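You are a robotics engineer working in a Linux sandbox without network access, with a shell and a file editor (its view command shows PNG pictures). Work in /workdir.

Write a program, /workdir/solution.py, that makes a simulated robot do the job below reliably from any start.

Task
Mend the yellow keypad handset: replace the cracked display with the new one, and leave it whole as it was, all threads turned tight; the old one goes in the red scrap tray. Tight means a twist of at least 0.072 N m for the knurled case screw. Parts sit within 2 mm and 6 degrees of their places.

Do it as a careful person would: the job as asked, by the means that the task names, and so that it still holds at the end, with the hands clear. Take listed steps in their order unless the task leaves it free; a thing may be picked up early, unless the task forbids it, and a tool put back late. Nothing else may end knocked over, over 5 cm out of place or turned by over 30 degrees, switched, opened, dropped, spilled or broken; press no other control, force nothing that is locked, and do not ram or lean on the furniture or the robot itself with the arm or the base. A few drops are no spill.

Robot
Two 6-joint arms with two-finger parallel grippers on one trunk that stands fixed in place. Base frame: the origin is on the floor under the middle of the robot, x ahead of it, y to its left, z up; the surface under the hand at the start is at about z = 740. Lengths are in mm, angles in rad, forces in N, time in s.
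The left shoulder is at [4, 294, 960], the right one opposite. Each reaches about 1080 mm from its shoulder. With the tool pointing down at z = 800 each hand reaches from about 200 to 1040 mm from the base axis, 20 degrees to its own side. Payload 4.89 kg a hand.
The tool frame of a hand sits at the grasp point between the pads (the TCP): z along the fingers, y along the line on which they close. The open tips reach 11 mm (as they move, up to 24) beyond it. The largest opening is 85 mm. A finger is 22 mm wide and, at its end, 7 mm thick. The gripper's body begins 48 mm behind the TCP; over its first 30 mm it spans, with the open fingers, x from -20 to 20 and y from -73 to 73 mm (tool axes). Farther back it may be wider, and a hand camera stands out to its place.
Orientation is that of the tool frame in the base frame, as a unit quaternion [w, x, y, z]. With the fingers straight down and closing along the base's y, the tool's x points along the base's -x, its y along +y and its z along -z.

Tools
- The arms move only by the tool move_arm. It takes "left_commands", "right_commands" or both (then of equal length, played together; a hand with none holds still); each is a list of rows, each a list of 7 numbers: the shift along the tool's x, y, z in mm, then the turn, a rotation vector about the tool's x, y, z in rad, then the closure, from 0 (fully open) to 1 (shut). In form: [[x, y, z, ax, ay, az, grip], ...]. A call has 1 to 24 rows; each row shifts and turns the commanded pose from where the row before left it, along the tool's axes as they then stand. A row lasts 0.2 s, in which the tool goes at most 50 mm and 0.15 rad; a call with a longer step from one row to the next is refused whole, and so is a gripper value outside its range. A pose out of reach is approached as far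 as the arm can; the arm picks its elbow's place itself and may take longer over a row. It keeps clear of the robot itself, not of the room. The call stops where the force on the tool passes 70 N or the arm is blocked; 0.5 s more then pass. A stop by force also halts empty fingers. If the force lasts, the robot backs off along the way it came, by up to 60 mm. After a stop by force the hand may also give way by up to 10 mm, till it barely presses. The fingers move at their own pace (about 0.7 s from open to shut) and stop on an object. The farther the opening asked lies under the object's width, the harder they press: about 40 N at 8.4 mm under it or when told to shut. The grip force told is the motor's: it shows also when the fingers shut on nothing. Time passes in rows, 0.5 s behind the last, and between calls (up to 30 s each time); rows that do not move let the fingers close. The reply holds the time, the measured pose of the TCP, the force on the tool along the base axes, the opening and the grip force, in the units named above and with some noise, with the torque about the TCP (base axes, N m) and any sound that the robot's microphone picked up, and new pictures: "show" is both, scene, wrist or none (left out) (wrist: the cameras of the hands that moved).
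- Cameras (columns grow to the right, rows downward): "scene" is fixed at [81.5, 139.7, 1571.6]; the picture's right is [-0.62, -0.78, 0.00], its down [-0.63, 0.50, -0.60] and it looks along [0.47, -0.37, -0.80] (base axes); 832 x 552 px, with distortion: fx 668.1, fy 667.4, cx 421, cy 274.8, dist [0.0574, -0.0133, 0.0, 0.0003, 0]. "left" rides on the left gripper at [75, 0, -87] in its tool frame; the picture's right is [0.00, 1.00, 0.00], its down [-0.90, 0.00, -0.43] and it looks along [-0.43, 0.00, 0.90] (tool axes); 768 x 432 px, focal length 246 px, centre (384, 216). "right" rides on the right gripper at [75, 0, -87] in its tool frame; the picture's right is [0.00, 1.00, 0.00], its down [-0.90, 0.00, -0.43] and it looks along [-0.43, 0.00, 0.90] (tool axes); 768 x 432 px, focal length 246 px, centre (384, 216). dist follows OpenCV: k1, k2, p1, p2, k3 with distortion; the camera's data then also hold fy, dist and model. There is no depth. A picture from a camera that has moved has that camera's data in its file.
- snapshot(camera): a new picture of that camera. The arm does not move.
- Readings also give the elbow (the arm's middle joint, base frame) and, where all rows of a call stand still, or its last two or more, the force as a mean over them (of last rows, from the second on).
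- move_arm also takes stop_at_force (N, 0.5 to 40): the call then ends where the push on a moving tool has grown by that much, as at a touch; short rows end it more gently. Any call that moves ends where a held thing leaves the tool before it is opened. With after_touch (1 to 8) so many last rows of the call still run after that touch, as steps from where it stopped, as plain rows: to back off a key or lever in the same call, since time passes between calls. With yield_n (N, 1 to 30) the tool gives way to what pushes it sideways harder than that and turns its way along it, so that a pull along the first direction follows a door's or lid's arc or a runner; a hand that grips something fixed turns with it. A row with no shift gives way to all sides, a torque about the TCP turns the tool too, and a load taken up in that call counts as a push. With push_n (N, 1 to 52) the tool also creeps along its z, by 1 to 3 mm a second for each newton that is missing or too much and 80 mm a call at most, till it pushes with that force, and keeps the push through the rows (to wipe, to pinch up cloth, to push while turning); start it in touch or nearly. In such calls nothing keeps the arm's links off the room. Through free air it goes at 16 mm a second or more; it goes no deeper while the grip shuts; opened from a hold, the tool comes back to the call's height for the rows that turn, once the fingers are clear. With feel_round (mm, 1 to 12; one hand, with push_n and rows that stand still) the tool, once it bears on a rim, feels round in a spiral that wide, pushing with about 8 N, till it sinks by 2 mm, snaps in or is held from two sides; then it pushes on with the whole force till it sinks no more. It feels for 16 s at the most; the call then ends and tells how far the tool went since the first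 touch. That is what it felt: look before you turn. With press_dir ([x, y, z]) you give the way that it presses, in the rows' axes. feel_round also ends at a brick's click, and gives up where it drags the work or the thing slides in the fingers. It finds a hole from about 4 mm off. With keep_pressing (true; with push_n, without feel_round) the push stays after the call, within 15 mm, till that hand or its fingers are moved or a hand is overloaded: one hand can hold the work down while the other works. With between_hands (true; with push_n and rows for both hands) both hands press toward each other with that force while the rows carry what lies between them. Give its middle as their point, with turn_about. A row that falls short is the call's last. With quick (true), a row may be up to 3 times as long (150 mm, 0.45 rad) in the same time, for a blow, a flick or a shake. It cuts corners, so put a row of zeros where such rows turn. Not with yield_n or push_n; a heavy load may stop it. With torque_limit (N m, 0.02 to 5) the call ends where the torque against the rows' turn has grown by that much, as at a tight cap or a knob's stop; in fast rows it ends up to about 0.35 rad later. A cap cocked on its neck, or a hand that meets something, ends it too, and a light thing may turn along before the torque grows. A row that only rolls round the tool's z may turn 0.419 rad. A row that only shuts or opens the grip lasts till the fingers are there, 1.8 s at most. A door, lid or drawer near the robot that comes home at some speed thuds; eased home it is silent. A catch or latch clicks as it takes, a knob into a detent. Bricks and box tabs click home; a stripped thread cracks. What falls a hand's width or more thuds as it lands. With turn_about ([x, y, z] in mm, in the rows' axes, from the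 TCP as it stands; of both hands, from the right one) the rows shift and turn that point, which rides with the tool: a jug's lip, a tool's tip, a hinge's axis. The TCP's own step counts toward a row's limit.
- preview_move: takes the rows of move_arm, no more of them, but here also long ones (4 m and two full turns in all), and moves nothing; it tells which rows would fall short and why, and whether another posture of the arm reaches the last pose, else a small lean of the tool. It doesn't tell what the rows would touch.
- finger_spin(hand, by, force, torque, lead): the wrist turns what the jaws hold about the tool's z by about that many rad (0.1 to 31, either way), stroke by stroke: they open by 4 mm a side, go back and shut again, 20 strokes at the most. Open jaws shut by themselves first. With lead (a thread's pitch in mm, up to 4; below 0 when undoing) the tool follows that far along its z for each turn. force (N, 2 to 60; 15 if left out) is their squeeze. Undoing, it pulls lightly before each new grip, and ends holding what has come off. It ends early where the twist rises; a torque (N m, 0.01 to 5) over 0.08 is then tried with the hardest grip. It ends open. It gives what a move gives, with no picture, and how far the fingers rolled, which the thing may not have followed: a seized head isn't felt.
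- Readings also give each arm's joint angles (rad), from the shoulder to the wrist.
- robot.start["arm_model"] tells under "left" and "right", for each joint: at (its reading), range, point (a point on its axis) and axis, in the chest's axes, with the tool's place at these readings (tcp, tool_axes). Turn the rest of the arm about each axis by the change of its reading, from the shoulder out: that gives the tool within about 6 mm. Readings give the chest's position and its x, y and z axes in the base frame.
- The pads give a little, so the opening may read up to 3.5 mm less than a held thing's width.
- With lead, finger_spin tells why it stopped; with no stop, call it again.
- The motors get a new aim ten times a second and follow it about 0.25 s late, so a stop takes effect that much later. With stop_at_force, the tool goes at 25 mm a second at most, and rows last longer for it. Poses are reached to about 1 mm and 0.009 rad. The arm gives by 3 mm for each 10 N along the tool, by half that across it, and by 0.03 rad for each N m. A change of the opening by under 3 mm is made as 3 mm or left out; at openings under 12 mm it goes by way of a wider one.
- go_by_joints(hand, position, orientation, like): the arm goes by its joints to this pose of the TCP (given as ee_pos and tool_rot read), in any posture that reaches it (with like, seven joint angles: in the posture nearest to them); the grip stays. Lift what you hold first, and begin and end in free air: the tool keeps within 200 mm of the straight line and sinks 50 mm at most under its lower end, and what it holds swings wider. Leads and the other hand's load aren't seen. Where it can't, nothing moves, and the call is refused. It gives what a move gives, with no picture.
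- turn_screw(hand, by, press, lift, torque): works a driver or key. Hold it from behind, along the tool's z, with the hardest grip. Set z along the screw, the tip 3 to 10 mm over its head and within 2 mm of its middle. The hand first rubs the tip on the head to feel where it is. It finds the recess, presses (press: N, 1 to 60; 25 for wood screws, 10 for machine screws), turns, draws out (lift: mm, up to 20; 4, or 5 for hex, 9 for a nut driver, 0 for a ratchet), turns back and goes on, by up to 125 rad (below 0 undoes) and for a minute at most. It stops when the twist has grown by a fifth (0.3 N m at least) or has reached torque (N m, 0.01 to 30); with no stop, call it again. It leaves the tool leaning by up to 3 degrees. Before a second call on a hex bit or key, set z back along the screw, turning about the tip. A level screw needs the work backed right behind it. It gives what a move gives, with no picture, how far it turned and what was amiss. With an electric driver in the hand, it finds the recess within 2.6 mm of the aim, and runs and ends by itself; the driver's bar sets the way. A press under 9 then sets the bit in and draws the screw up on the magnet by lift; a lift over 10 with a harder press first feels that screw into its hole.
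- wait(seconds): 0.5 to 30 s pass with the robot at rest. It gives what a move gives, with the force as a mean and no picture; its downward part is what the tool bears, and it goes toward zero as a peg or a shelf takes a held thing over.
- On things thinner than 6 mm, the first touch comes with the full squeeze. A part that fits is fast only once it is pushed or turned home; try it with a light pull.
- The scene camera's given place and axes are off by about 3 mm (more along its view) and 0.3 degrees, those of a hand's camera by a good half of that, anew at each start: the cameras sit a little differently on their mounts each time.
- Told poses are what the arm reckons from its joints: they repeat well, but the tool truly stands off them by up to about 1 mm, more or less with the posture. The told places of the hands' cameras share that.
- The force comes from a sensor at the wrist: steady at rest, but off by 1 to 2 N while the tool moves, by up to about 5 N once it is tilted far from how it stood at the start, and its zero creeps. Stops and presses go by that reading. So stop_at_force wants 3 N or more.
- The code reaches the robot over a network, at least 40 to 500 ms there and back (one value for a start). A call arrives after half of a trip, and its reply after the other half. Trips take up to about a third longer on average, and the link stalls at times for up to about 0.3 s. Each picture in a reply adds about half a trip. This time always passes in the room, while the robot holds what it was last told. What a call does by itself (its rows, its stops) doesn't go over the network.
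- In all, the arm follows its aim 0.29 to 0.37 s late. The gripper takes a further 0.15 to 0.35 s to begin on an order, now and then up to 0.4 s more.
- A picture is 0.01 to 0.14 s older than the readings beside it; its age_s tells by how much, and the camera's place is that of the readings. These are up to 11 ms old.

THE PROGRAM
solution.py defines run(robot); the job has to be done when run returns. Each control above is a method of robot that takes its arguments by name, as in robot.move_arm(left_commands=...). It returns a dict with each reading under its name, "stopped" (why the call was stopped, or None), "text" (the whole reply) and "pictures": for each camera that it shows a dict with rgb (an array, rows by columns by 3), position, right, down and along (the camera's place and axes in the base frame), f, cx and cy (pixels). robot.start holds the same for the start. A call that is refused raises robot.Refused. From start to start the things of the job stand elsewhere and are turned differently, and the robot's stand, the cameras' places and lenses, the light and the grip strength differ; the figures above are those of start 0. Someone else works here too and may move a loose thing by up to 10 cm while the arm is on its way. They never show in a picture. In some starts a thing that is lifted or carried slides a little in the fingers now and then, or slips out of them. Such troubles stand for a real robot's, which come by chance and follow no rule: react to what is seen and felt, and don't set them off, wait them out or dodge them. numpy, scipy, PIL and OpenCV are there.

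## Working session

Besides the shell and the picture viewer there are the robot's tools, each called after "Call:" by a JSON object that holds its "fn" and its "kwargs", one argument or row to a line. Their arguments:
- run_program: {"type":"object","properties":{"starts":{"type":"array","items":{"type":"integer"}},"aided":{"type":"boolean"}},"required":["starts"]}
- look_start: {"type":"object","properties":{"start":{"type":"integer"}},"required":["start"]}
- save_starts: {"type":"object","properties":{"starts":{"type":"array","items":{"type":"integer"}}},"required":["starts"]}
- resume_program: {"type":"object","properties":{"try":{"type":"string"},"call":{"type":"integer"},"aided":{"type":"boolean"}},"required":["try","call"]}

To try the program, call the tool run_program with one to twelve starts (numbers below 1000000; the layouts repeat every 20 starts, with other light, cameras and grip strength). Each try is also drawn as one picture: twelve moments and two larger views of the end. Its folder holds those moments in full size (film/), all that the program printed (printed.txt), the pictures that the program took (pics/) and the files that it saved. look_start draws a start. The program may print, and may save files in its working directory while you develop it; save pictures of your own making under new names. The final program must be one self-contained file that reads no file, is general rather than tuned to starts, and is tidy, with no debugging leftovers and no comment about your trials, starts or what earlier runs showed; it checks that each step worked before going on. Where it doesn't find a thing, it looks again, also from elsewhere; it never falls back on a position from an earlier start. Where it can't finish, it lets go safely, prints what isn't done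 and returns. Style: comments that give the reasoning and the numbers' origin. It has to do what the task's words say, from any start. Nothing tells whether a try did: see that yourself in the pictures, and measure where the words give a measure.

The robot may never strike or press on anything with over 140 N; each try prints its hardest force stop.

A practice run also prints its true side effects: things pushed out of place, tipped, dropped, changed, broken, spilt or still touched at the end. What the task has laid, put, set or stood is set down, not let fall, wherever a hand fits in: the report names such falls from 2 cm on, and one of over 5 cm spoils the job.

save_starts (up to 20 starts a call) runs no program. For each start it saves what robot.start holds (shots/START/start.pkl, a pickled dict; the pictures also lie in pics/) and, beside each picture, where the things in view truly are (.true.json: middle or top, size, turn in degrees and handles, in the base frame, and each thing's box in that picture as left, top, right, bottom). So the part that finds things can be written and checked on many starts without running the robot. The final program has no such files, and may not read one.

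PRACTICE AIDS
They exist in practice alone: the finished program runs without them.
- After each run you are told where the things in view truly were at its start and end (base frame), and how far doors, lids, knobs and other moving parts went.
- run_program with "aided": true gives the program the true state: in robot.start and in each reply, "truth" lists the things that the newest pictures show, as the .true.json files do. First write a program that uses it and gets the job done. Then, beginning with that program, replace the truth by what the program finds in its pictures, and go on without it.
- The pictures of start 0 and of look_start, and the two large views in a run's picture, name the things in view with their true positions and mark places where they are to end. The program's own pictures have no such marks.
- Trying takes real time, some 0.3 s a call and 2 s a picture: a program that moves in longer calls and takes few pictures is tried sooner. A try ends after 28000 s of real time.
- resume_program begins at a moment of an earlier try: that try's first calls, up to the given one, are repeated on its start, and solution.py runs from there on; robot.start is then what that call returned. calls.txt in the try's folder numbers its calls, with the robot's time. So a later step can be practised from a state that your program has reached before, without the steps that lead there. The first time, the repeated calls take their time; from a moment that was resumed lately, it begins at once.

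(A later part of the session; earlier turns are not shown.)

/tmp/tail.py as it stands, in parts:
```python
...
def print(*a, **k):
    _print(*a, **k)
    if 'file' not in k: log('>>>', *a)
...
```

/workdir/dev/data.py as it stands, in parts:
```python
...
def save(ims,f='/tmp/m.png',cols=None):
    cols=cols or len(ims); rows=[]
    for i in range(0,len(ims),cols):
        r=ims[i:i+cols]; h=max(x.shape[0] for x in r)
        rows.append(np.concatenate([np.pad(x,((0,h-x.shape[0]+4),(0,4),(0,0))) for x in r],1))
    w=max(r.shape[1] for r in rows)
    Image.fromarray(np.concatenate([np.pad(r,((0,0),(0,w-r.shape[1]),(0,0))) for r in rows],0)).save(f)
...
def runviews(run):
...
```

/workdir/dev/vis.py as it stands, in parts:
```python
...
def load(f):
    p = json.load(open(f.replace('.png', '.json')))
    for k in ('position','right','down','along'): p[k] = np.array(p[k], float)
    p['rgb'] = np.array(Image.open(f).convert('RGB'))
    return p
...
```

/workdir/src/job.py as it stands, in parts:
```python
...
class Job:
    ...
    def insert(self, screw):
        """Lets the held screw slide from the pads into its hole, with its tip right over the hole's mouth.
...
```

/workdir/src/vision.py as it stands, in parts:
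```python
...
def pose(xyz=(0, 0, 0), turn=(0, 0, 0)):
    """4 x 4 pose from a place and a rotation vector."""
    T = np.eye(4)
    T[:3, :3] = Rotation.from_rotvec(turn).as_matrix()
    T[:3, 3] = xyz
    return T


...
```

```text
truly, at the start (base frame, mm): new display middle [496.0, -48.0, 754.0], turned -97.0 degrees; display retainer middle [635.0, -210.0, 765.0], turned -90.0 degrees; keypad middle [607.0, -210.0, 771.0], turned -90.0 degrees; yellow front cover middle [635.0, -210.0, 768.0], turned -90.0 degrees; knurled case screw middle [574.0, -210.0, 774.0], turned -90.0 degrees; knurled case screw middle [696.0, -210.0, 774.0], turned -90.0 degrees; cracked display middle [655.0, -210.0, 764.0], turned -90.0 degrees; red scrap tray top [675.0, -390.0, 744.0], turned -90.0 degrees; spares board middle [603.0, -1.0, 749.0], turned -97.0 degrees; zoom camera middle [570.0, 159.0, 754.0], turned -90.0 degrees; processor shield middle [515.0, 159.0, 754.0], turned -90.0 degrees; module bracket middle [690.0, 159.0, 754.0], turned -90.0 degrees; lens ring middle [625.0, 211.0, 754.0], turned -90.0 degrees; wide camera middle [570.0, 211.0, 754.0], turned -90.0 degrees; vibration motor middle [515.0, 211.0, 755.0], turned -90.0 degrees; module parts board middle [610.0, 237.0, 748.0], turned -90.0 degrees
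truly, at the end (base frame, mm): new display middle [655.0, -210.0, 764.0], turned -90.0 degrees; display retainer middle [635.0, -210.0, 765.0], turned -90.0 degrees; keypad middle [607.0, -210.0, 771.0], turned -90.0 degrees; yellow front cover middle [635.0, -210.0, 768.0], turned -90.0 degrees; knurled case screw middle [574.0, -210.0, 774.0], turned -143.0 degrees; knurled case screw middle [696.0, -210.0, 774.0], turned -138.0 degrees; cracked display middle [675.0, -390.0, 746.0], turned -90.0 degrees; red scrap tray top [675.0, -390.0, 744.0], turned -90.0 degrees; handset body middle [635.0, -210.0, 762.0], turned -90.0 degrees; screw block middle [535.0, -360.0, 746.0], turned -90.0 degrees; red scrap tray middle [675.0, -390.0, 751.0], turned -90.0 degrees; spares board middle [603.0, -1.0, 749.0], turned -97.0 degrees; speaker module middle [515.0, 315.0, 755.0], turned -90.0 degrees; charging port module middle [515.0, 263.0, 755.0], turned -90.0 degrees; vibration motor middle [515.0, 211.0, 755.0], turned -90.0 degrees; radio shield middle [570.0, 315.0, 754.0], turned -90.0 degrees
done: find and measure the handset
done: find spares board, screw block and scrap tray
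   enter [  0.     0.   -25.71] [  0.5   -0.12 -25.71] [  0.     0.   -25.24]
   enter [  0.     0.   -25.71] [  0.41  -0.05 -25.71] [  0.     0.   -24.94]
done: take out the case screws
   put cover [ 0.52 -0.    0.11 -0.   -0.    0.  ]
   put retainer [-0.14 -0.01 -0.09 -0.   -0.    0.  ]
done: lift off cover and retainer
   put cracked display [ 0.16  0.14 -0.02  0.   -0.    0.  ]
done: put the cracked display in the scrap tray
   put new display [ 0.05  0.36  1.41 -0.    0.    0.  ]
   sits new display [-0.19  0.03  0.02] [-0.45 -3.22 -1.15]
done: fit the new display
   put retainer [-0.27 -0.05  0.12  0.   -0.    0.  ]
   sits retainer [-0.17 -0.03  0.26] [-1.57  2.75  2.62]
   sits keypad [-0.53  0.16  0.05] [-1.2  -2.92  2.17]
   sits earpiece [-0.02  0.41  0.08] [-0.17 -0.58  1.39]
done: put back retainer, keypad and earpiece
   put cover [ 0.48  0.05 -0.13 -0.   -0.   -0.  ]
   sits cover [ 0.28  0.2  -0.04] [-0.05 -1.97 -0.54]
done: put back the cover
   insert [  0.15   0.04 -25.25]
   stands [ 0.13 -0.11  2.8 ] 0.7734375
lower screw: twist 0.106 N m after 32.5 rad
lower screw: head -0.2 mm against before
   lies [ 0.32  0.31 -0.25] [ 0.67  2.49 -7.41] 0.9608695652173913 [-0.02 -0.02 -0.01 -0.01 -0.01 -0.01 -0.01]
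   insert [  0.18  -0.01 -25.45]
   stands [-0.6   0.13  2.8 ] 0.765625
upper screw: twist 0.116 N m after 32.2 rad
upper screw: head -0.2 mm against before
   lies [ 0.23 -0.2   0.02] [ 0.41  1.33 -8.61] 0.9695652173913043 [-0.01 -0.02 -0.01 -0.01 -0.01 -0.01 -0.  ]
   stands [ 0.17  0.32 -0.  ] 0.765625
lower screw: twist 0.120 N m after 1.4 rad
done: turn the case screws tight

start 45: the program ran to its end; ended at 508 s after 236 calls; force stops 0; side effects: none; picture: runs/047_start45/film.png
truly, at the start (base frame, mm): new display middle [484.0, -98.0, 754.0], turned -90.0 degrees; display retainer middle [635.0, -210.0, 765.0], turned -90.0 degrees; keypad middle [607.0, -210.0, 771.0], turned -90.0 degrees; yellow front cover middle [635.0, -210.0, 768.0], turned -90.0 degrees; knurled case screw middle [574.0, -210.0, 774.0], turned -90.0 degrees; knurled case screw middle [696.0, -210.0, 774.0], turned -90.0 degrees; cracked display middle [655.0, -210.0, 764.0], turned -90.0 degrees; red scrap tray top [675.0, -390.0, 744.0], turned -90.0 degrees; spares board middle [584.0, -38.0, 749.0], turned -90.0 degrees; zoom camera middle [570.0, 159.0, 754.0], turned -90.0 degrees; screw block middle [535.0, -360.0, 746.0], turned -90.0 degrees; processor shield middle [515.0, 159.0, 754.0], turned -90.0 degrees; module bracket middle [690.0, 159.0, 754.0], turned -90.0 degrees; lens ring middle [625.0, 211.0, 754.0], turned -90.0 degrees; wide camera middle [570.0, 211.0, 754.0], turned -90.0 degrees; vibration motor middle [515.0, 211.0, 755.0], turned -90.0 degrees
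truly, at the end (base frame, mm): new display middle [655.0, -210.0, 764.0], turned -90.0 degrees; display retainer middle [635.0, -210.0, 765.0], turned -90.0 degrees; keypad middle [607.0, -210.0, 771.0], turned -90.0 degrees; yellow front cover middle [636.0, -210.0, 768.0], turned -90.0 degrees; knurled case screw middle [574.0, -210.0, 774.0], turned -145.0 degrees; knurled case screw middle [696.0, -210.0, 774.0], turned -138.0 degrees; cracked display middle [675.0, -390.0, 746.0], turned -90.0 degrees; red scrap tray top [675.0, -390.0, 744.0], turned -90.0 degrees; handset body middle [635.0, -210.0, 762.0], turned -90.0 degrees; screw block middle [536.0, -360.0, 746.0], turned -91.0 degrees; spares board middle [584.0, -38.0, 749.0], turned -90.0 degrees; red scrap tray middle [675.0, -390.0, 751.0], turned -90.0 degrees; speaker module middle [515.0, 315.0, 755.0], turned -90.0 degrees; charging port module middle [515.0, 263.0, 755.0], turned -90.0 degrees; vibration motor middle [515.0, 211.0, 755.0], turned -90.0 degrees; radio shield middle [570.0, 315.0, 754.0], turned -90.0 degrees
done: find and measure the handset
done: find spares board, screw block and scrap tray
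   enter [  0.     0.   -25.71] [  0.61   0.04 -25.71] [  0.     0.   -24.94]
   enter [  0.     0.   -25.71] [  0.87   0.03 -25.71] [  0.     0.   -24.94]
done: take out the case screws
   put cover [ 0.43 -0.21  0.42 -0.   -0.   -0.  ]
   put retainer [ 0.25 -0.09 -0.15 -0.   -0.    0.  ]
done: lift off cover and retainer
   put cracked display [ 0.48 -0.17  0.23  0.   -0.    0.  ]
done: put the cracked display in the scrap tray
   put new display [ 0.3  -0.26  1.38 -0.   -0.   -0.  ]
   sits new display [ 0.3  -0.03 -0.09] [-1.31  2.32 -4.93]
done: fit the new display
   put retainer [ 0.3   0.31  0.7  -0.   -0.    0.  ]
   sits retainer [0.18 0.15 0.46] [0.25 3.13 0.84]
   sits keypad [-0.05  0.11  0.23] [ 1.01 -6.92 -1.72]
   sits earpiece [ 0.31  0.01 -0.04] [ 0.11  0.16 -0.05]
done: put back retainer, keypad and earpiece
   put cover [ 0.5   0.1   0.44 -0.01 -0.    0.  ]
   sits cover [ 0.53 -0.23  0.07] [ 1.05 -3.02  1.16]
done: put back the cover
   insert [  0.26   0.01 -25.55]
   stands [-0.21 -0.15  2.8 ] 0.7421875
lower screw: twist 0.097 N m after 33.9 rad
lower screw: head -0.2 mm against before
   lies [-0.14  0.1   0.19] [ 1.17 -1.76 -6.43] 0.9782608695652174 [-0.03 -0.03 -0.02 -0.02 -0.02 -0.02 -0.02]
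   insert [ -0.15   0.05 -26.15]
   stands [-0.73 -0.11  2.8 ] 0.8125
upper screw: twist 0.107 N m after 32.5 rad
upper screw: head -0.1 mm against before
   lies [ 0.32 -0.29  0.34] [ 0.57 -1.53 -6.01] 0.9695652173913043 [-0.02 -0.02 -0.02 -0.02 -0.02 -0.02 -0.02]
   stands [-0.26  0.24 -0.  ] 0.7578125
lower screw: twist 0.095 N m after 1.4 rad
done: turn the case screws tight

start 46: the program ran to its end; ended at 101 s after 34 calls; force stops 0; side effects: none; picture: runs/047_start46/film.png
truly, at the start (base frame, mm): new display middle [491.0, -154.0, 754.0], turned -95.0 degrees; display retainer middle [635.0, -310.0, 765.0], turned -90.0 degrees; keypad middle [607.0, -310.0, 771.0], turned -90.0 degrees; yellow front cover middle [635.0, -310.0, 768.0], turned -90.0 degrees; knurled case screw middle [574.0, -310.0, 774.0], turned -90.0 degrees; knurled case screw middle [696.0, -310.0, 774.0], turned -90.0 degrees; cracked display middle [655.0, -310.0, 764.0], turned -90.0 degrees; red scrap tray top [675.0, -490.0, 744.0], turned -90.0 degrees; zoom camera middle [570.0, 59.0, 754.0], turned -90.0 degrees; processor shield middle [515.0, 59.0, 754.0], turned -90.0 degrees; spares board middle [596.0, -102.0, 749.0], turned -95.0 degrees; wide camera middle [570.0, 111.0, 754.0], turned -90.0 degrees; vibration motor middle [515.0, 111.0, 755.0], turned -90.0 degrees; lens ring middle [625.0, 111.0, 754.0], turned -90.0 degrees; module bracket middle [690.0, 59.0, 754.0], turned -90.0 degrees; screw block middle [535.0, -460.0, 746.0], turned -90.0 degrees
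truly, at the end (base frame, mm): new display middle [491.0, -154.0, 754.0], turned -95.0 degrees; display retainer middle [635.0, -310.0, 765.0], turned -90.0 degrees; keypad middle [607.0, -310.0, 771.0], turned -90.0 degrees; yellow front cover middle [635.0, -310.0, 768.0], turned -90.0 degrees; knurled case screw middle [548.0, -447.0, 759.0], turned 20.0 degrees; knurled case screw middle [696.0, -310.0, 774.0], turned -90.0 degrees; cracked display middle [655.0, -310.0, 764.0], turned -90.0 degrees; red scrap tray top [675.0, -490.0, 744.0], turned -90.0 degrees; screw block middle [535.0, -460.0, 746.0], turned -90.0 degrees; red scrap tray middle [675.0, -490.0, 751.0], turned -90.0 degrees; handset body middle [635.0, -310.0, 762.0], turned -90.0 degrees; speaker module middle [515.0, 215.0, 755.0], turned -90.0 degrees; radio shield middle [570.0, 215.0, 754.0], turned -90.0 degrees; charging port module middle [515.0, 163.0, 755.0], turned -90.0 degrees; sim holder middle [570.0, 163.0, 754.0], turned -90.0 degrees; earpiece module middle [625.0, 215.0, 754.0], turned -90.0 degrees
done: find and measure the handset
done: find spares board, screw block and scrap tray
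lower screw: stopped in row 16 (right hand): the held thing left the tool; the commanded pose is now the measured one
stopped: the lower screw is not in the block. Not done: take out the case screws; lift off cover and retainer; put the cracked display in the scrap tray; fit the new display; put back retainer, keypad and earpiece; put back the cover; turn the case screws tight

start 47: the program ran to its end; ended at 544 s after 231 calls; force stops 0; side effects: none; picture: runs/047_start47/film.png
truly, at the start (base frame, mm): new display middle [613.0, -115.0, 754.0], turned -85.0 degrees; display retainer middle [735.0, -260.0, 765.0], turned -90.0 degrees; keypad middle [707.0, -260.0, 771.0], turned -90.0 degrees; yellow front cover middle [735.0, -260.0, 768.0], turned -90.0 degrees; knurled case screw middle [674.0, -260.0, 774.0], turned -90.0 degrees; knurled case screw middle [796.0, -260.0, 774.0], turned -90.0 degrees; cracked display middle [755.0, -260.0, 764.0], turned -90.0 degrees; red scrap tray top [775.0, -440.0, 744.0], turned -90.0 degrees; processor shield middle [615.0, 109.0, 754.0], turned -90.0 degrees; zoom camera middle [670.0, 109.0, 754.0], turned -90.0 degrees; vibration motor middle [615.0, 161.0, 755.0], turned -90.0 degrees; screw block middle [635.0, -410.0, 746.0], turned -90.0 degrees; spares board middle [708.0, -47.0, 749.0], turned -85.0 degrees; wide camera middle [670.0, 161.0, 754.0], turned -90.0 degrees; charging port module middle [615.0, 213.0, 755.0], turned -90.0 degrees; lens ring middle [725.0, 161.0, 754.0], turned -90.0 degrees
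truly, at the end (base frame, mm): new display middle [755.0, -260.0, 764.0], turned -90.0 degrees; display retainer middle [735.0, -260.0, 765.0], turned -90.0 degrees; keypad middle [707.0, -260.0, 771.0], turned -90.0 degrees; yellow front cover middle [735.0, -260.0, 768.0], turned -90.0 degrees; knurled case screw middle [674.0, -260.0, 774.0], turned 173.0 degrees; knurled case screw middle [796.0, -260.0, 774.0], turned -125.0 degrees; cracked display middle [775.0, -440.0, 746.0], turned -90.0 degrees; red scrap tray top [775.0, -440.0, 744.0], turned -90.0 degrees; handset body middle [735.0, -260.0, 762.0], turned -90.0 degrees; screw block middle [635.0, -410.0, 746.0], turned -90.0 degrees; red scrap tray middle [775.0, -440.0, 751.0], turned -90.0 degrees; spares board middle [708.0, -47.0, 749.0], turned -85.0 degrees; repair leaflet middle [982.0, -279.0, 873.0], turned -92.0 degrees; speaker module middle [615.0, 265.0, 755.0], turned -90.0 degrees; charging port module middle [615.0, 213.0, 755.0], turned -90.0 degrees; vibration motor middle [615.0, 161.0, 755.0], turned -90.0 degrees
done: find and measure the handset
done: find spares board, screw block and scrap tray
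   enter [  0.     0.   -25.71] [  0.34   0.14 -25.71] [  0.     0.   -25.24]
   enter [  0.     0.   -25.71] [  0.27   0.08 -25.71] [  0.     0.   -24.84]
done: take out the case screws
   put cover [ 0.82  0.2   0.08 -0.   -0.   -0.  ]
   put retainer [ 0.58  0.14 -0.03  0.    0.   -0.  ]
done: lift off cover and retainer
   put cracked display [ 0.08  0.35  0.06  0.    0.   -0.  ]
done: put the cracked display in the scrap tray
   put new display [-0.06  0.14  0.68 -0.   -0.    0.  ]
   sits new display [-0.27 -0.04  0.08] [ -0.39  -0.05 -10.49]
done: fit the new display
   put retainer [ 0.44 -0.18  0.59 -0.    0.    0.  ]
   sits retainer [ 0.2  -0.22  0.34] [-1.72  2.89  2.71]
   sits keypad [-0.03 -0.02  0.05] [-0.77 -2.15  2.99]
   sits earpiece [ 0.53 -0.23 -0.08] [-0.08  0.81  1.58]
done: put back retainer, keypad and earpiece
   put cover [ 0.   -0.1  -0.03 -0.    0.    0.  ]
   sits cover [-0.14 -0.16 -0.03] [-0.83  1.87 -0.52]
done: put back the cover
   insert [  0.02  -0.03 -25.35]
   stands [ 0.53 -0.39  2.8 ] 0.78125
lower screw: twist 0.094 N m after 32.2 rad
lower screw: head +0.1 mm against before
   lies [ 0.06 -0.16  0.25] [-2.34  0.19  1.13] 0.9782608695652174 [-0.   -0.   -0.   -0.    0.    0.01  0.02]
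   insert [  0.17  -0.09 -25.65]
   stands [ 0.14 -0.47  2.8 ] 0.8359375
upper screw: twist 0.098 N m after 32.2 rad
upper screw: head -0.1 mm against before
   lies [0.29 0.66 0.31] [-1.61  1.73 -3.41] 0.9608695652173913 [-0.01 -0.01 -0.    0.    0.01  0.01  0.02]
   stands [ 0.62 -0.13 -0.  ] 0.828125
lower screw: twist 0.100 N m after 1.4 rad
done: turn the case screws tight

start 48: the program ran to its end; ended at 564 s after 226 calls; force stops 0; side effects: none; picture: runs/047_start48/film.png
truly, at the start (base frame, mm): new display middle [537.0, -51.0, 754.0], turned -90.0 degrees; display retainer middle [685.0, -210.0, 765.0], turned -90.0 degrees; keypad middle [657.0, -210.0, 771.0], turned -90.0 degrees; yellow front cover middle [685.0, -210.0, 768.0], turned -90.0 degrees; knurled case screw middle [624.0, -210.0, 774.0], turned -90.0 degrees; knurled case screw middle [746.0, -210.0, 774.0], turned -90.0 degrees; cracked display middle [705.0, -210.0, 764.0], turned -90.0 degrees; red scrap tray top [725.0, -390.0, 744.0], turned -90.0 degrees; spares board middle [636.0, 9.0, 749.0], turned -90.0 degrees; zoom camera middle [620.0, 159.0, 754.0], turned -90.0 degrees; processor shield middle [565.0, 159.0, 754.0], turned -90.0 degrees; module bracket middle [740.0, 159.0, 754.0], turned -90.0 degrees; screw block middle [585.0, -360.0, 746.0], turned -90.0 degrees; wide camera middle [620.0, 211.0, 754.0], turned -90.0 degrees; lens ring middle [675.0, 211.0, 754.0], turned -90.0 degrees; vibration motor middle [565.0, 211.0, 755.0], turned -90.0 degrees
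truly, at the end (base frame, mm): new display middle [705.0, -210.0, 764.0], turned -90.0 degrees; display retainer middle [685.0, -210.0, 765.0], turned -90.0 degrees; keypad middle [657.0, -210.0, 771.0], turned -90.0 degrees; yellow front cover middle [685.0, -210.0, 768.0], turned -90.0 degrees; knurled case screw middle [624.0, -210.0, 774.0], turned -143.0 degrees; knurled case screw middle [746.0, -210.0, 774.0], turned -131.0 degrees; cracked display middle [725.0, -390.0, 746.0], turned -90.0 degrees; red scrap tray top [725.0, -390.0, 744.0], turned -90.0 degrees; handset body middle [685.0, -210.0, 762.0], turned -90.0 degrees; screw block middle [585.0, -360.0, 746.0], turned -90.0 degrees; red scrap tray middle [725.0, -390.0, 751.0], turned -90.0 degrees; spares board middle [636.0, 9.0, 749.0], turned -90.0 degrees; repair leaflet middle [914.0, -231.0, 873.0], turned -86.0 degrees; speaker module middle [565.0, 315.0, 755.0], turned -90.0 degrees; charging port module middle [565.0, 263.0, 755.0], turned -90.0 degrees; vibration motor middle [565.0, 211.0, 755.0], turned -90.0 degrees
done: find and measure the handset
done: find spares board, screw block and scrap tray
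   enter [  0.     0.   -25.71] [  0.72   0.09 -25.71] [  0.     0.   -24.74]
   enter [  0.     0.   -25.71] [  0.36   0.14 -25.71] [  0.     0.   -25.24]
done: take out the case screws
   put cover [ 0.35  0.17  0.39  0.    0.   -0.  ]
   put retainer [ 0.41  0.55  0.22  0.    0.   -0.  ]
done: lift off cover and retainer
   put cracked display [-0.3  -0.26 -0.06  0.    0.   -0.  ]
done: put the cracked display in the scrap tray
   put new display [ 0.34 -0.16  0.86  0.    0.    0.  ]
   sits new display [-0.04 -0.14 -0.35] [-1.52  3.47 -5.71]
done: fit the new display
   put retainer [ 0.34  0.01  0.82  0.    0.   -0.  ]
   sits retainer [ 0.27 -0.09  0.31] [-0.68  2.7   0.73]
   sits keypad [-0.21  0.12  0.43] [-0.87 -6.07  0.52]
   sits earpiece [0.34 0.29 0.03] [-0.17 -0.16 -1.08]
done: put back retainer, keypad and earpiece
   put cover [-0.09 -0.42  0.01 -0.    0.    0.  ]
   sits cover [ 0.24 -0.11  0.22] [-2.37 -1.09 -0.14]
done: put back the cover
   insert [  0.16   0.19 -26.15]
   stands [0.49 0.03 2.8 ] 0.7734375
lower screw: twist 0.096 N m after 32.2 rad
lower screw: head -0.1 mm against before
   lies [0.22 0.25 0.2 ] [ 1.45 -1.15 -3.9 ] 0.9782608695652174 [ 0.   -0.01 -0.01 -0.01 -0.01 -0.01 -0.01]
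   insert [ -0.08  -0.15 -25.85]
   stands [ 0.07 -0.12  2.8 ] 0.75
upper screw: twist 0.097 N m after 31.8 rad
upper screw: head -0.3 mm against before
   lies [-0.01  0.21  0.2 ] [ 0.38 -0.05 -7.78] 0.9521739130434783 [ 0.01 -0.   -0.01 -0.01 -0.01 -0.01 -0.01]
   stands [ 0.47  0.32 -0.  ] 0.765625
lower screw: twist 0.128 N m after 1.4 rad
done: turn the case screws tight

start 49: the program ran to its end; ended at 607 s after 233 calls; force stops 0; side effects: none; picture: runs/047_start49/film.png
truly, at the start (base frame, mm): new display middle [489.0, -105.0, 754.0], turned -94.0 degrees; display retainer middle [635.0, -210.0, 765.0], turned -90.0 degrees; keypad middle [607.0, -210.0, 771.0], turned -90.0 degrees; yellow front cover middle [635.0, -210.0, 768.0], turned -90.0 degrees; knurled case screw middle [574.0, -210.0, 774.0], turned -90.0 degrees; knurled case screw middle [696.0, -210.0, 774.0], turned -90.0 degrees; cracked display middle [655.0, -210.0, 764.0], turned -90.0 degrees; red scrap tray top [675.0, -390.0, 744.0], turned -90.0 degrees; zoom camera middle [570.0, 159.0, 754.0], turned -90.0 degrees; processor shield middle [515.0, 159.0, 754.0], turned -90.0 degrees; spares board middle [593.0, -51.0, 749.0], turned -94.0 degrees; screw block middle [535.0, -360.0, 746.0], turned -90.0 degrees; wide camera middle [570.0, 211.0, 754.0], turned -90.0 degrees; module bracket middle [690.0, 159.0, 754.0], turned -90.0 degrees; vibration motor middle [515.0, 211.0, 755.0], turned -90.0 degrees; lens ring middle [625.0, 211.0, 754.0], turned -90.0 degrees
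truly, at the end (base frame, mm): new display middle [655.0, -210.0, 764.0], turned -90.0 degrees; display retainer middle [635.0, -210.0, 765.0], turned -90.0 degrees; keypad middle [607.0, -210.0, 771.0], turned -90.0 degrees; yellow front cover middle [635.0, -210.0, 768.0], turned -90.0 degrees; knurled case screw middle [574.0, -210.0, 774.0], turned -144.0 degrees; knurled case screw middle [696.0, -210.0, 774.0], turned -142.0 degrees; cracked display middle [676.0, -390.0, 746.0], turned -90.0 degrees; red scrap tray top [675.0, -390.0, 744.0], turned -90.0 degrees; handset body middle [635.0, -210.0, 762.0], turned -90.0 degrees; screw block middle [535.0, -360.0, 746.0], turned -90.0 degrees; spares board middle [593.0, -51.0, 749.0], turned -94.0 degrees; red scrap tray middle [675.0, -390.0, 751.0], turned -90.0 degrees; speaker module middle [515.0, 315.0, 755.0], turned -90.0 degrees; charging port module middle [515.0, 263.0, 755.0], turned -90.0 degrees; repair leaflet middle [876.0, -190.0, 873.0], turned -88.0 degrees; vibration motor middle [515.0, 211.0, 755.0], turned -90.0 degrees
done: find and measure the handset
done: find spares board, screw block and scrap tray
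   enter [  0.     0.   -25.71] [  0.24   0.09 -25.71] [  0.     0.   -25.14]
   enter [  0.     0.   -25.71] [  0.57   0.05 -25.71] [  0.     0.   -25.14]
done: take out the case screws
   put cover [ 0.19  0.25  0.06  0.   -0.    0.  ]
   put retainer [ 0.02 -0.05 -0.01  0.01 -0.    0.  ]
done: lift off cover and retainer
   put cracked display [ 0.27 -0.01  0.23  0.    0.    0.  ]
done: put the cracked display in the scrap tray
   put new display [ 0.42  0.44  1.03 -0.   -0.    0.  ]
   sits new display [ 0.15 -0.08 -0.31] [-2.28  1.68 -3.93]
done: fit the new display
   put retainer [ 0.24  0.38  0.72 -0.    0.   -0.  ]
   sits retainer [ 0.14 -0.01  0.35] [-1.47  0.72 -3.62]
   sits keypad [-0.03  0.02  0.37] [-0.19 -7.52 -0.9 ]
   sits earpiece [ 0.46 -0.32  0.02] [ 0.18 -0.97 -2.46]
done: put back retainer, keypad and earpiece
   put cover [ 0.41  0.09  0.39 -0.   -0.    0.  ]
   sits cover [ 0.19  0.03 -0.04] [-0.37  0.54  1.84]
done: put back the cover
   insert [ -0.21   0.13 -25.65]
   stands [ 0.06 -0.03  2.8 ] 0.7578125
lower screw: twist 0.098 N m after 32.5 rad
lower screw: head -0.0 mm against before
   lies [-0.28  0.09  0.06] [-1.07 -1.66 -2.74] 0.9739130434782609 [-0.01 -0.01 -0.01 -0.01 -0.01 -0.    0.  ]
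   insert [ -0.16   0.06 -26.35]
   stands [-0.45 -0.12  2.8 ] 0.7890625
upper screw: twist 0.101 N m after 32.2 rad
upper screw: head +0.2 mm against before
   lies [-0.27  0.01 -0.06] [-1.47 -0.4  -4.8 ] 0.9739130434782609 [-0.02 -0.02 -0.01 -0.01 -0.01 -0.    0.  ]
   stands [ 0.24  0.28 -0.  ] 0.78125
lower screw: twist 0.118 N m after 1.4 rad
done: turn the case screws tight
```

```bash
cd /workdir; cat > dev/around.sh <<'E'
#!/bin/bash
# around.sh run pattern before after
grep -n -m1 -B$3 -A$4 "$2" runs/$1/debug.txt | sed -e "s/\['stopped in row \([0-9]*\) .* as much as was asked.*/TOUCH\1/" -e 's/(right hand)//' -e 's/; the commanded pose.*//' | cut -c1-${5:-230}
E
chmod +x dev/around.sh; n=$(grep -n 'insert \[' runs/047_start52/debug.txt | tail -1 | cut -d: -f1); sed -n "$((n-14)),$((n+12))p" runs/047_start52/debug.txt | cut -c1-420
```

```text
      truth: new display 555,-210,762 y0 t0; lay retainer 536,-210,762 y0 t0; keypad 508,-210,767 y0 t0;  front cover 536,-210,762 y0 t0; d case screw 475,-210,768 y-52 t0; d case screw 435,-341,746 y51 t0; cked display 576,-390,744 y0 t0; screw block 435,-360,740 y0 t0; d scrap tray 575,-390,740 y0 t0; handset body 535,-210,752 y0 t0; piece module 525,315,752 y0 t0
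      fit BLOCK_EDGES ['LEVEL'] [435.32 -359.98 739.80 | -0 -0 4] q=1.00 d=[0.43 0.14 0.04 | -0 -0 2]
#184 t=459.9 locate<take_screw<fasten n=3 [435.40 -339.80 811.40 | -4 2 2] F=[-1.4, 0.1, 0.9] Tz=-0.02 w=22.0 ff=0.0 q7=-0.147 
#185 PIC look<look<locate<take_screw<fasten
      truth: new display 555,-210,762 y0 t0; lay retainer 536,-210,762 y0 t0; keypad 508,-210,767 y0 t0;  front cover 536,-210,762 y0 t0; d case screw 475,-210,768 y-52 t0; d case screw 435,-341,746 y51 t0; cked display 576,-390,744 y0 t0; screw block 435,-360,740 y0 t0; d scrap tray 575,-390,740 y0 t0; handset body 535,-210,752 y0 t0; piece module 525,315,752 y0 t0
      fit SCREW_EDGES ['LEVEL'] [435.45 -340.50 751.75 | 0 -0 6] q=1.00 d=[-0.28 0.08 -0.01 | 0 -0 0]
#186 t=462.7 take_screw<fasten<fasten_screws n=5 [435.60 -340.10 785.40 | 0 2 -1568] F=[-1.1, 0.8, 0.7] Tz=0.0 w=22.0 ff=0.1 q7=1.422 
#187 t=464.4 lower<take_screw<fasten<fasten_screws n=3 [435.30 -340.60 777.50 | 0 2 -1568] F=[-1.5, 0.3, 1.3] Tz=-0.02 w=22.0 ff=0.1 q7=1.417 
#188 t=468.7 take_screw<fasten<fasten_screws n=7 [435.20 -340.60 777.60 | 2 2 2] F=[-1.1, 0.4, 0.5] Tz=-0.01 w=13.7 ff=37.9 q7=-0.15 
#189 t=473.7 bring<insert<fasten n=20 [596.60 -209.70 812.40 | 0 -0 -1564] F=[-0.8, 0.5, 0.0] Tz=-0.02 w=13.7 ff=37.7 q7=1.702 
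#190 PIC look<bring<insert<fasten<fasten_screws
      truth: new display 555,-210,762 y0 t0; lay retainer 536,-210,762 y0 t0; keypad 508,-210,767 y0 t0;  front cover 536,-210,762 y0 t0; d case screw 475,-210,768 y-52 t0; d case screw 597,-210,781 y-39 t0; cked display 576,-390,744 y0 t0; handset body 535,-210,752 y0 t0; d scrap tray 575,-390,740 y0 t0; spares board 508,-35,740 y-13 t0; screw block 435,-360,740 y0 t0
      fit SCREW_EDGES ['UPRIGHT'] [596.67 -209.93 786.55 | 0 0 -1564] q=0.93 d=[0.23 0.07 -0.00 | -0 0 -0]
      fit COVER_EDGES ['LEVEL'] [535.42 -210.32 761.86 | -0 0 4] q=0.97 d=[-0.16 -0.39 0.10 | -0 0 -3]
>>>    insert [  0.23   0.07 -25.85]
#191 t=476.0 settle<insert<fasten n=3 [596.80 -210.00 805.20 | 2 -2 -1565] F=[-0.5, 1.0, 0.4] Tz=0.0 w=13.7 ff=37.7 q7=1.703 
#192 t=477.7 settle<insert<fasten n=3 [596.80 -210.00 805.00 | 0 -0 -1565] F=[-1.7, 0.4, 0.8] Tz=-0.02 w=13.7 ff=37.6 q7=1.703 
#193 t=479.4 settle<insert<fasten n=3 [596.80 -210.00 805.30 | -0 -2 -1571] F=[-1.4, 0.1, 0.9] Tz=-0.01 w=13.7 ff=37.9 q7=1.71 
#194 t=481.0 settle<insert<fasten n=3 [596.80 -210.00 805.40 | 0 -2 -1569] F=[-0.8, 0.3, 0.7] Tz=-0.01 w=13.7 ff=38.0 q7=1.709 
#195 t=482.7 settle<insert<fasten n=3 [596.60 -209.80 805.60 | 0 9 -1565] F=[-1.1, 0.3, 0.4] Tz=0.0 w=13.7 ff=37.6 q7=1.702 
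#196 t=485.2 visit<stands<fasten n=5 [595.70 -210.40 812.40 | 2 -2 -1565] F=[-1.8, -0.3, 0.6] Tz=-0.01 w=22.0 ff=0.1 q7=1.703 
#197 PIC look<look<visit<stands<fasten
      truth: new display 556,-210,762 y0 t0; lay retainer 536,-210,762 y0 t0; keypad 508,-210,767 y0 t0; iece capsule 583,-210,767 y0 t0;  front cover 536,-210,762 y0 t0; d case screw 475,-210,768 y-52 t0; d case screw 680,-292,737 y68 t90; cked display 576,-390,744 y0 t0; handset body 535,-210,752 y0 t0; d scrap tray 575,-390,740 y0 t0; spares board 508,-35,740 y-13 t0; screw block 435,-360,740 y0 t0
      fit COVER_EDGES ['LEVEL'] [535.48 -210.42 761.86 | -0 0 5] q=0.97 d=[0.06 -0.09 0.10 | -0 0 0]
      fit HEAD_EDGES ['UPRIGHT'] [596.48 -210.30 776.06 | -0 0 5] q=0.15 d=[-0.00 -0.16 0.00 | -0 0 -0]
>>>    stands [-0.   -0.16  2.8 ] 0.1484375
>>> upper screw: it does not stand in its hole
```

```bash
cd /workdir; dev/around.sh 047_start40 'left the tool' 12 30 330
```

```text
132-#78 PIC look<look<locate<sits<move
133-      truth: new display 428,-62,752 y3 t0; lay retainer 535,-210,762 y0 t0; keypad 507,-210,767 y0 t0;  front cover 577,56,749 y3 t0; d case screw 435,-380,746 y47 t0; d case screw 436,-340,746 y52 t0; cked display 555,-210,762 y0 t0; spares board 524,3,740 y3 t0
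134-      fit COVER_EDGES ['LEVEL'] [577.50 55.80 749.11 | 0 -0 59] q=0.93 d=[1.09 -0.44 0.05 | 0 -0 -5]
135-      fit COVER_EDGES ['LEVEL'] [577.78 55.81 749.11 | 0 0 -3083] q=0.58 d=[-0.28 0.00 0.00 | -0 -0 -0]
136-#79 t=204.7 locate<pick<move n=11 [534.60 -210.50 811.30 | 6 -4 8] F=[0.2, 1.0, 0.1] Tz=0.01 w=61.1 ff=0.0 q7=0.143 
137-#80 PIC look<look<locate<pick<move
138-      truth: new display 428,-62,752 y3 t0; lay retainer 535,-210,762 y0 t0; keypad 507,-210,767 y0 t0; iece capsule 582,-210,767 y0 t0;  front cover 577,56,749 y3 t0; d case screw 435,-380,746 y47 t0; d case screw 436,-340,746 y52 t0; cked display 555,-210,762 y0 t0; handset body 535,-210,752 y0 t0; screw block 435,-360,740
139-      fit RETAINER_EDGES ['LEVEL'] [535.52 -210.72 762.11 | -0 -0 8] q=0.99 d=[0.38 -0.78 0.05 | -0 -0 1]
140-      fit RETAINER_EDGES ['LEVEL'] [535.51 -210.73 762.16 | 0 -0 -3133] q=0.76 d=[0.01 0.01 0.05 | 0 0 -0]
141-#81 t=206.2 pick<move<open_case n=3 [530.70 -210.80 792.50 | 0 2 6] F=[0.4, 0.4, 0.1] Tz=0.0 w=61.1 ff=0.1 q7=0.15 
142-#82 t=207.6 lower<pick<move<open_case n=3 [530.70 -210.80 784.50 | 0 2 6] F=[0.3, 0.2, 0.0] Tz=-0.01 w=61.1 ff=0.3 q7=0.15 
143-#83 t=209.6 pick<move<open_case n=1 [530.60 -210.40 784.50 | 2 -0 6] F=[0.35, 1.0, 0.16] Tz=0.02 w=49.9 ff=38.7 q7=0.15 
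144:#84 t=212.5 bring<put<move n=13 [580.40 -84.00 801.00 | 2 -6 48] F=[0.7, -0.1, 0.3] Tz=-0.01 w=39.0 ff=0.1 q7=0.309 ['stopped in row 11 : the held thing left the tool
145->>> retainer: stopped in row 11 : the held thing left the tool
146-#85 t=215.0 locate<pick<move n=6 [585.60 -83.60 812.10 | -4 2 48] F=[0.5, 0.4, 0.1] Tz=0.0 w=61.4 ff=0.0 q7=0.307 
147-#86 PIC look<look<locate<pick<move
148-      truth: new display 428,-62,752 y3 t0; lay retainer 567,-127,740 y2 t0; keypad 539,-128,745 y2 t0; iece capsule 614,-126,745 y2 t0;  front cover 577,56,749 y3 t0; d case screw 435,-380,746 y47 t0; d case screw 436,-340,746 y52 t0; cked display 555,-210,762 y0 t0; spares board 524,3,740 y3 t0; handset body 535,-210,752 y
149-      fit RETAINER_EDGES ['LEVEL'] [586.30 -82.85 745.06 | -0 -0 46] q=0.23 d=[0.90 0.82 -0.00 | -0 -0 -2]
150-      fit RETAINER_EDGES ['LEVEL'] [564.92 -125.22 745.05 | 0 0 36] q=0.44 d=[0.12 0.59 -0.01 | 0 0 27]
151-      fit RETAINER_EDGES ['LEVEL'] [565.11 -125.99 744.04 | 0 0 26] q=0.49 d=[-0.26 0.53 -0.02 | 0 0 16]
152-      fit RETAINER_EDGES ['LEVEL'] [568.51 -122.84 740.06 | 0 -0 135] q=0.34 d=[-0.26 0.28 0.00 | 0 -0 -13]
153-      fit RETAINER_EDGES ['LEVEL'] [563.43 -122.16 752.06 | -0 0 36] q=0.41 d=[-0.04 0.85 -0.00 | -0 0 26]
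154-      fit RETAINER_EDGES ['LEVEL'] [553.85 -118.97 762.07 | -0 -0 61] q=0.51 d=[0.48 0.02 0.01 | -0 -0 17]
155-      fit RETAINER_EDGES ['LOOSE'] [554.37 -118.88 760.62 | 26 -59 65] q=0.59 d=[0.52 0.07 -1.45 | 24 -60 5]
156-      fit RETAINER_EDGES ['LEVEL'] [555.17 -118.78 760.68 | 91 40 -3075] q=0.63 d=[-0.80 -0.04 0.01 | 0 0 -0]
157-#87 t=217.7 hunt<locate<pick n=3 [585.30 -83.70 861.90 | -4 0 -2] F=[1.3, 0.3, -0.3] Tz=-0.03 w=61.4 ff=0.1 q7=0.356 
158-#88 PIC look<look<hunt<locate<pick
159-      truth: new display 428,-62,752 y3 t0; lay retainer 567,-127,740 y2 t0; keypad 539,-128,745 y2 t0; iece capsule 614,-126,745 y2 t0;  front cover 577,56,749 y3 t0; d case screw 435,-380,746 y47 t0; d case screw 436,-340,746 y52 t0; cked display 555,-210,762 y0 t0; spares board 524,3,740 y3 t0; handset body 535,-210,752 y
160-      fit RETAINER_EDGES ['LEVEL'] [584.97 -83.12 745.06 | 0 -0 42] q=0.20 d=[-0.45 0.62 -0.00 | 0 -0 -6]
161-      fit RETAINER_EDGES ['LEVEL'] [567.71 -126.52 745.04 | 0 0 46] q=0.56 d=[1.27 0.13 -0.02 | 0 0 -3]
162-      fit RETAINER_EDGES ['LEVEL'] [566.73 -126.55 744.03 | 0 0 45] q=0.61 d=[0.30 0.16 -0.03 | 0 0 -5]
163-      fit RETAINER_EDGES ['LEVEL'] [567.78 -127.39 740.06 | -0 0 40] q=0.96 d=[0.36 0.31 -0.00 | -0 0 -10]
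164-      fit RETAINER_EDGES ['LEVEL'] [567.82 -127.40 740.06 | -0 -0 -3102] q=0.72 d=[-0.04 0.01 0.00 | 0 -0 -0]
165-#89 t=219.8 locate<pick<move n=4 [567.60 -127.70 812.50 | -2 -0 42] F=[0.5, 0.3, 0.3] Tz=-0.02 w=61.1 ff=0.0 q7=0.25 
166-#90 PIC look<look<locate<pick<move
167-      truth: new display 428,-62,752 y3 t0; lay retainer 567,-127,740 y2 t0; keypad 539,-128,745 y2 t0; iece capsule 614,-126,745 y2 t0;  front cover 577,56,749 y3 t0; d case screw 435,-380,746 y47 t0; d case screw 436,-340,746 y52 t0; cked display 555,-210,762 y0 t0; handset body 535,-210,752 y0 t0; spares board 524,3,740 y
168-      fit RETAINER_EDGES ['LEVEL'] [567.61 -127.34 740.08 | -0 -0 39] q=0.97 d=[-0.17 0.06 0.02 | -0 -0 -1]
169-      fit RETAINER_EDGES ['LEVEL'] [567.55 -127.34 740.09 | 0 -0 -3102] q=0.82 d=[0.06 0.00 0.01 | 0 0 -0]
170-#91 t=221.5 pick<move<open_case n=4 [562.80 -127.00 770.50 | -2 2 38] F=[0.3, 0.3, 0.2] Tz=-0.02 w=61.1 ff=0.0 q7=0.26 
171-#92 t=222.9 lower<pick<move<open_case n=3 [562.80 -126.90 766.50 | -4 2 38] F=[1.0, 0.4, 0.8] Tz=0.01 w=61.4 ff=0.5 q7=0.26 TOUCH3
172->>> retainer: the fingers met something beside the retainer
173-#93 t=226.6 locate<pick<move n=9 [567.60 -127.60 812.70 | -2 0 38] F=[0.4, -0.1, 0.0] Tz=0.0 w=61.4 ff=0.0 q7=0.257 
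174-#94 PIC look<look<locate<pick<move
```

```bash
cd /workdir; dev/around.sh 047_start46 'left the tool' 4 22 330; cat dev/xh.py; python - <<'E'
import json,glob
f=sorted(glob.glob('/workdir/shots/*/**/*.true.json',recursive=True))[0]
d=json.load(open(f)); print(f); 
for t in (d if isinstance(d,list) else d.get('things',d))[:6]: print(t)
E
```

```text
57-#27 t=80.3 unscrew<take_out_screws n=16 [574.20 -310.30 801.60 | -3 -3 2907] F=[-0.5, -0.1, -0.3] Tz=0.01 w=13.7 ff=38.7 q7=-2.955 
58-#28 t=85.2 unscrew<take_out_screws n=17 [574.40 -310.50 801.90 | -3 3 -3002] F=[0.0, 0.2, 0.7] Tz=0.0 w=22.0 ff=0.1 q7=2.953 
59-#29 t=89.6 unscrew<take_out_screws n=16 [574.40 -310.30 802.10 | 6 -0 2907] F=[0.5, -0.4, 0.1] Tz=0.02 w=13.7 ff=38.5 q7=-2.955 
60-#30 t=91.5 unscrew<take_out_screws n=5 [574.10 -310.20 805.10 | 6 -0 2907] F=[0.4, -0.86, -1.02] Tz=0.0 w=13.7 ff=38.2 q7=-2.953 
61:#31 t=95.3 bring<enter_block<park n=16 [534.40 -479.40 813.30 | 2 -0 2] F=[0.0, -0.4, 0.1] Tz=-0.01 w=0.0 ff=31.5 q7=-0.412 ['stopped in row 16 : the held thing left the tool
62->>> lower screw: stopped in row 16 : the held thing left the tool
63-#32 t=97.4 park<take_out_screws n=4 [535.10 -480.20 812.10 | 2 -0 2] F=[0.1, 0.4, -0.6] Tz=-0.02 w=10.8 ff=0.0 q7=-0.412 
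64-#33 PIC look<look<park<take_out_screws
65-      truth: new display 491,-154,752 y-5 t0; lay retainer 635,-310,762 y0 t0; keypad 607,-310,767 y0 t0;  front cover 635,-310,762 y0 t0; d case screw 548,-447,749 y110 t90; d case screw 696,-310,768 y0 t0; cked display 655,-310,762 y0 t0; screw block 535,-460,740 y0 t0; d scrap tray 675,-490,740 y0 t0; handset body 635,-310
66-      fit SCREW_EDGES ['LEVEL'] [534.81 -480.11 751.96 | 0 0 -2] q=0.00 d=[0.00 0.00 0.00 | 0 0 0]
67-      fit SCREW_EDGES ['LEVEL'] [524.47 -490.70 751.96 | -0 0 -2] q=0.27 d=[0.35 0.11 0.00 | -0 0 0]
68-      fit SCREW_EDGES ['LEVEL'] [527.11 -491.57 744.96 | -0 0 -2] q=0.28 d=[0.29 0.64 0.00 | -0 0 -0]
69-      fit SCREW_EDGES ['LEVEL'] [527.48 -491.70 743.96 | -0 0 -2] q=0.28 d=[0.37 0.51 0.00 | -0 0 -0]
70-      fit SCREW_EDGES ['LEVEL'] [529.01 -492.14 739.96 | -0 0 -2] q=0.28 d=[0.19 0.07 0.00 | -0 0 -0]
71-      fit SCREW_EDGES ['LEVEL'] [528.49 -482.35 773.46 | 0 0 -2] q=0.41 d=[0.68 -1.24 0.00 | 0 0 0]
72->>> stopped: the lower screw is not in the block. Not done: take out the case screws; lift off cover and retainer; put the cracked display in the scrap tray; fit the new display; put back retainer, keypad and earpiece; put back the cover; turn the case screws tight
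73-#34 t=100.5 withdraw n=7 [534.90 -480.20 939.80 | 2 -0 2] F=[0.6, 0.5, -0.6] Tz=0.0 w=22.0 ff=0.0 q7=-0.412 
np.set_printoptions(suppress=True, precision=2, linewidth=220)
def p6(T):
    t = twist(T); return '[%.2f %.2f %.2f | %.0f %.0f %.0f]' % (*t[:3], *(t[3:] * 1000))
def truth(robot, tag=''):
    r = robot.snapshot(camera='right')
    print(tag, '; '.join(f"{t['name'][-8:]} {t['centre'][0]:.0f},{t['centre'][1]:.0f},{t['centre'][2]:.0f} y{t['yaw'] + 90:.0f} t{t.get('tilt')}" for t in r.get('truth', []) if 'centre' in t and any(n in t['name'] for n in ('new display', 'retainer', 'cover', 'case screw', 'handset'))))
def st(hand, tag=''):
    print(tag, p6(hand.at), 'F', hand.force, 'Tz', hand.torque, 'w', hand.opening)
/workdir/shots/0/pics/000_left.true.json
{'name': 'new display', 'centre': [428.0, -62.0, 754.0], 'size': [44.0, 46.0, 4.0], 'yaw': -87.0, 'tilt': 0, 'foot_top_z': [752.0, 756.0], 'box': [280, 34, 320, 76]}
{'name': 'display retainer', 'centre': [535.0, -210.0, 765.0], 'size': [50.0, 106.0, 6.0], 'yaw': -90.0, 'tilt': 0, 'foot_top_z': [762.0, 768.0], 'box': [196, 141, 227, 167]}
{'name': 'keypad', 'centre': [507.0, -210.0, 771.0], 'size': [42.0, 42.0, 7.0], 'yaw': -90.0, 'tilt': 0, 'foot_top_z': [767.0, 774.0], 'box': [183, 104, 219, 134]}
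{'name': 'yellow front cover', 'centre': [535.0, -210.0, 768.0], 'size': [58.0, 136.0, 11.0], 'yaw': -90.0, 'tilt': 0, 'foot_top_z': [762.0, 773.0], 'box': [172, 88, 241, 184]}
{'name': 'knurled case screw', 'centre': [474.0, -210.0, 774.0], 'size': [14.0, 14.0, 13.0], 'yaw': -90.0, 'tilt': 0, 'foot_top_z': [768.0, 781.0], 'box': [185, 88, 199, 100]}
{'name': 'knurled case screw', 'centre': [596.0, -210.0, 774.0], 'size': [14.0, 14.0, 13.0], 'yaw': -90.0, 'tilt': 0, 'foot_top_z': [768.0, 781.0], 'box': [212, 176, 223, 185]}
```

```bash
cd /workdir; python - <<'E'
import sys; sys.path.insert(0,'/workdir/dev')
from data import *
ims=[]
for run,ns in (('047_start52',(190,197)),('047_start46',None),('047_start40',(88,90)),('047_start43',None)):
    V=runviews(run)
    ns=ns or sorted(V)[-2:]
    for n in ns: ims.append(V[n]().raw)
save(ims,cols=2)
E
```

```text
(no output)
```

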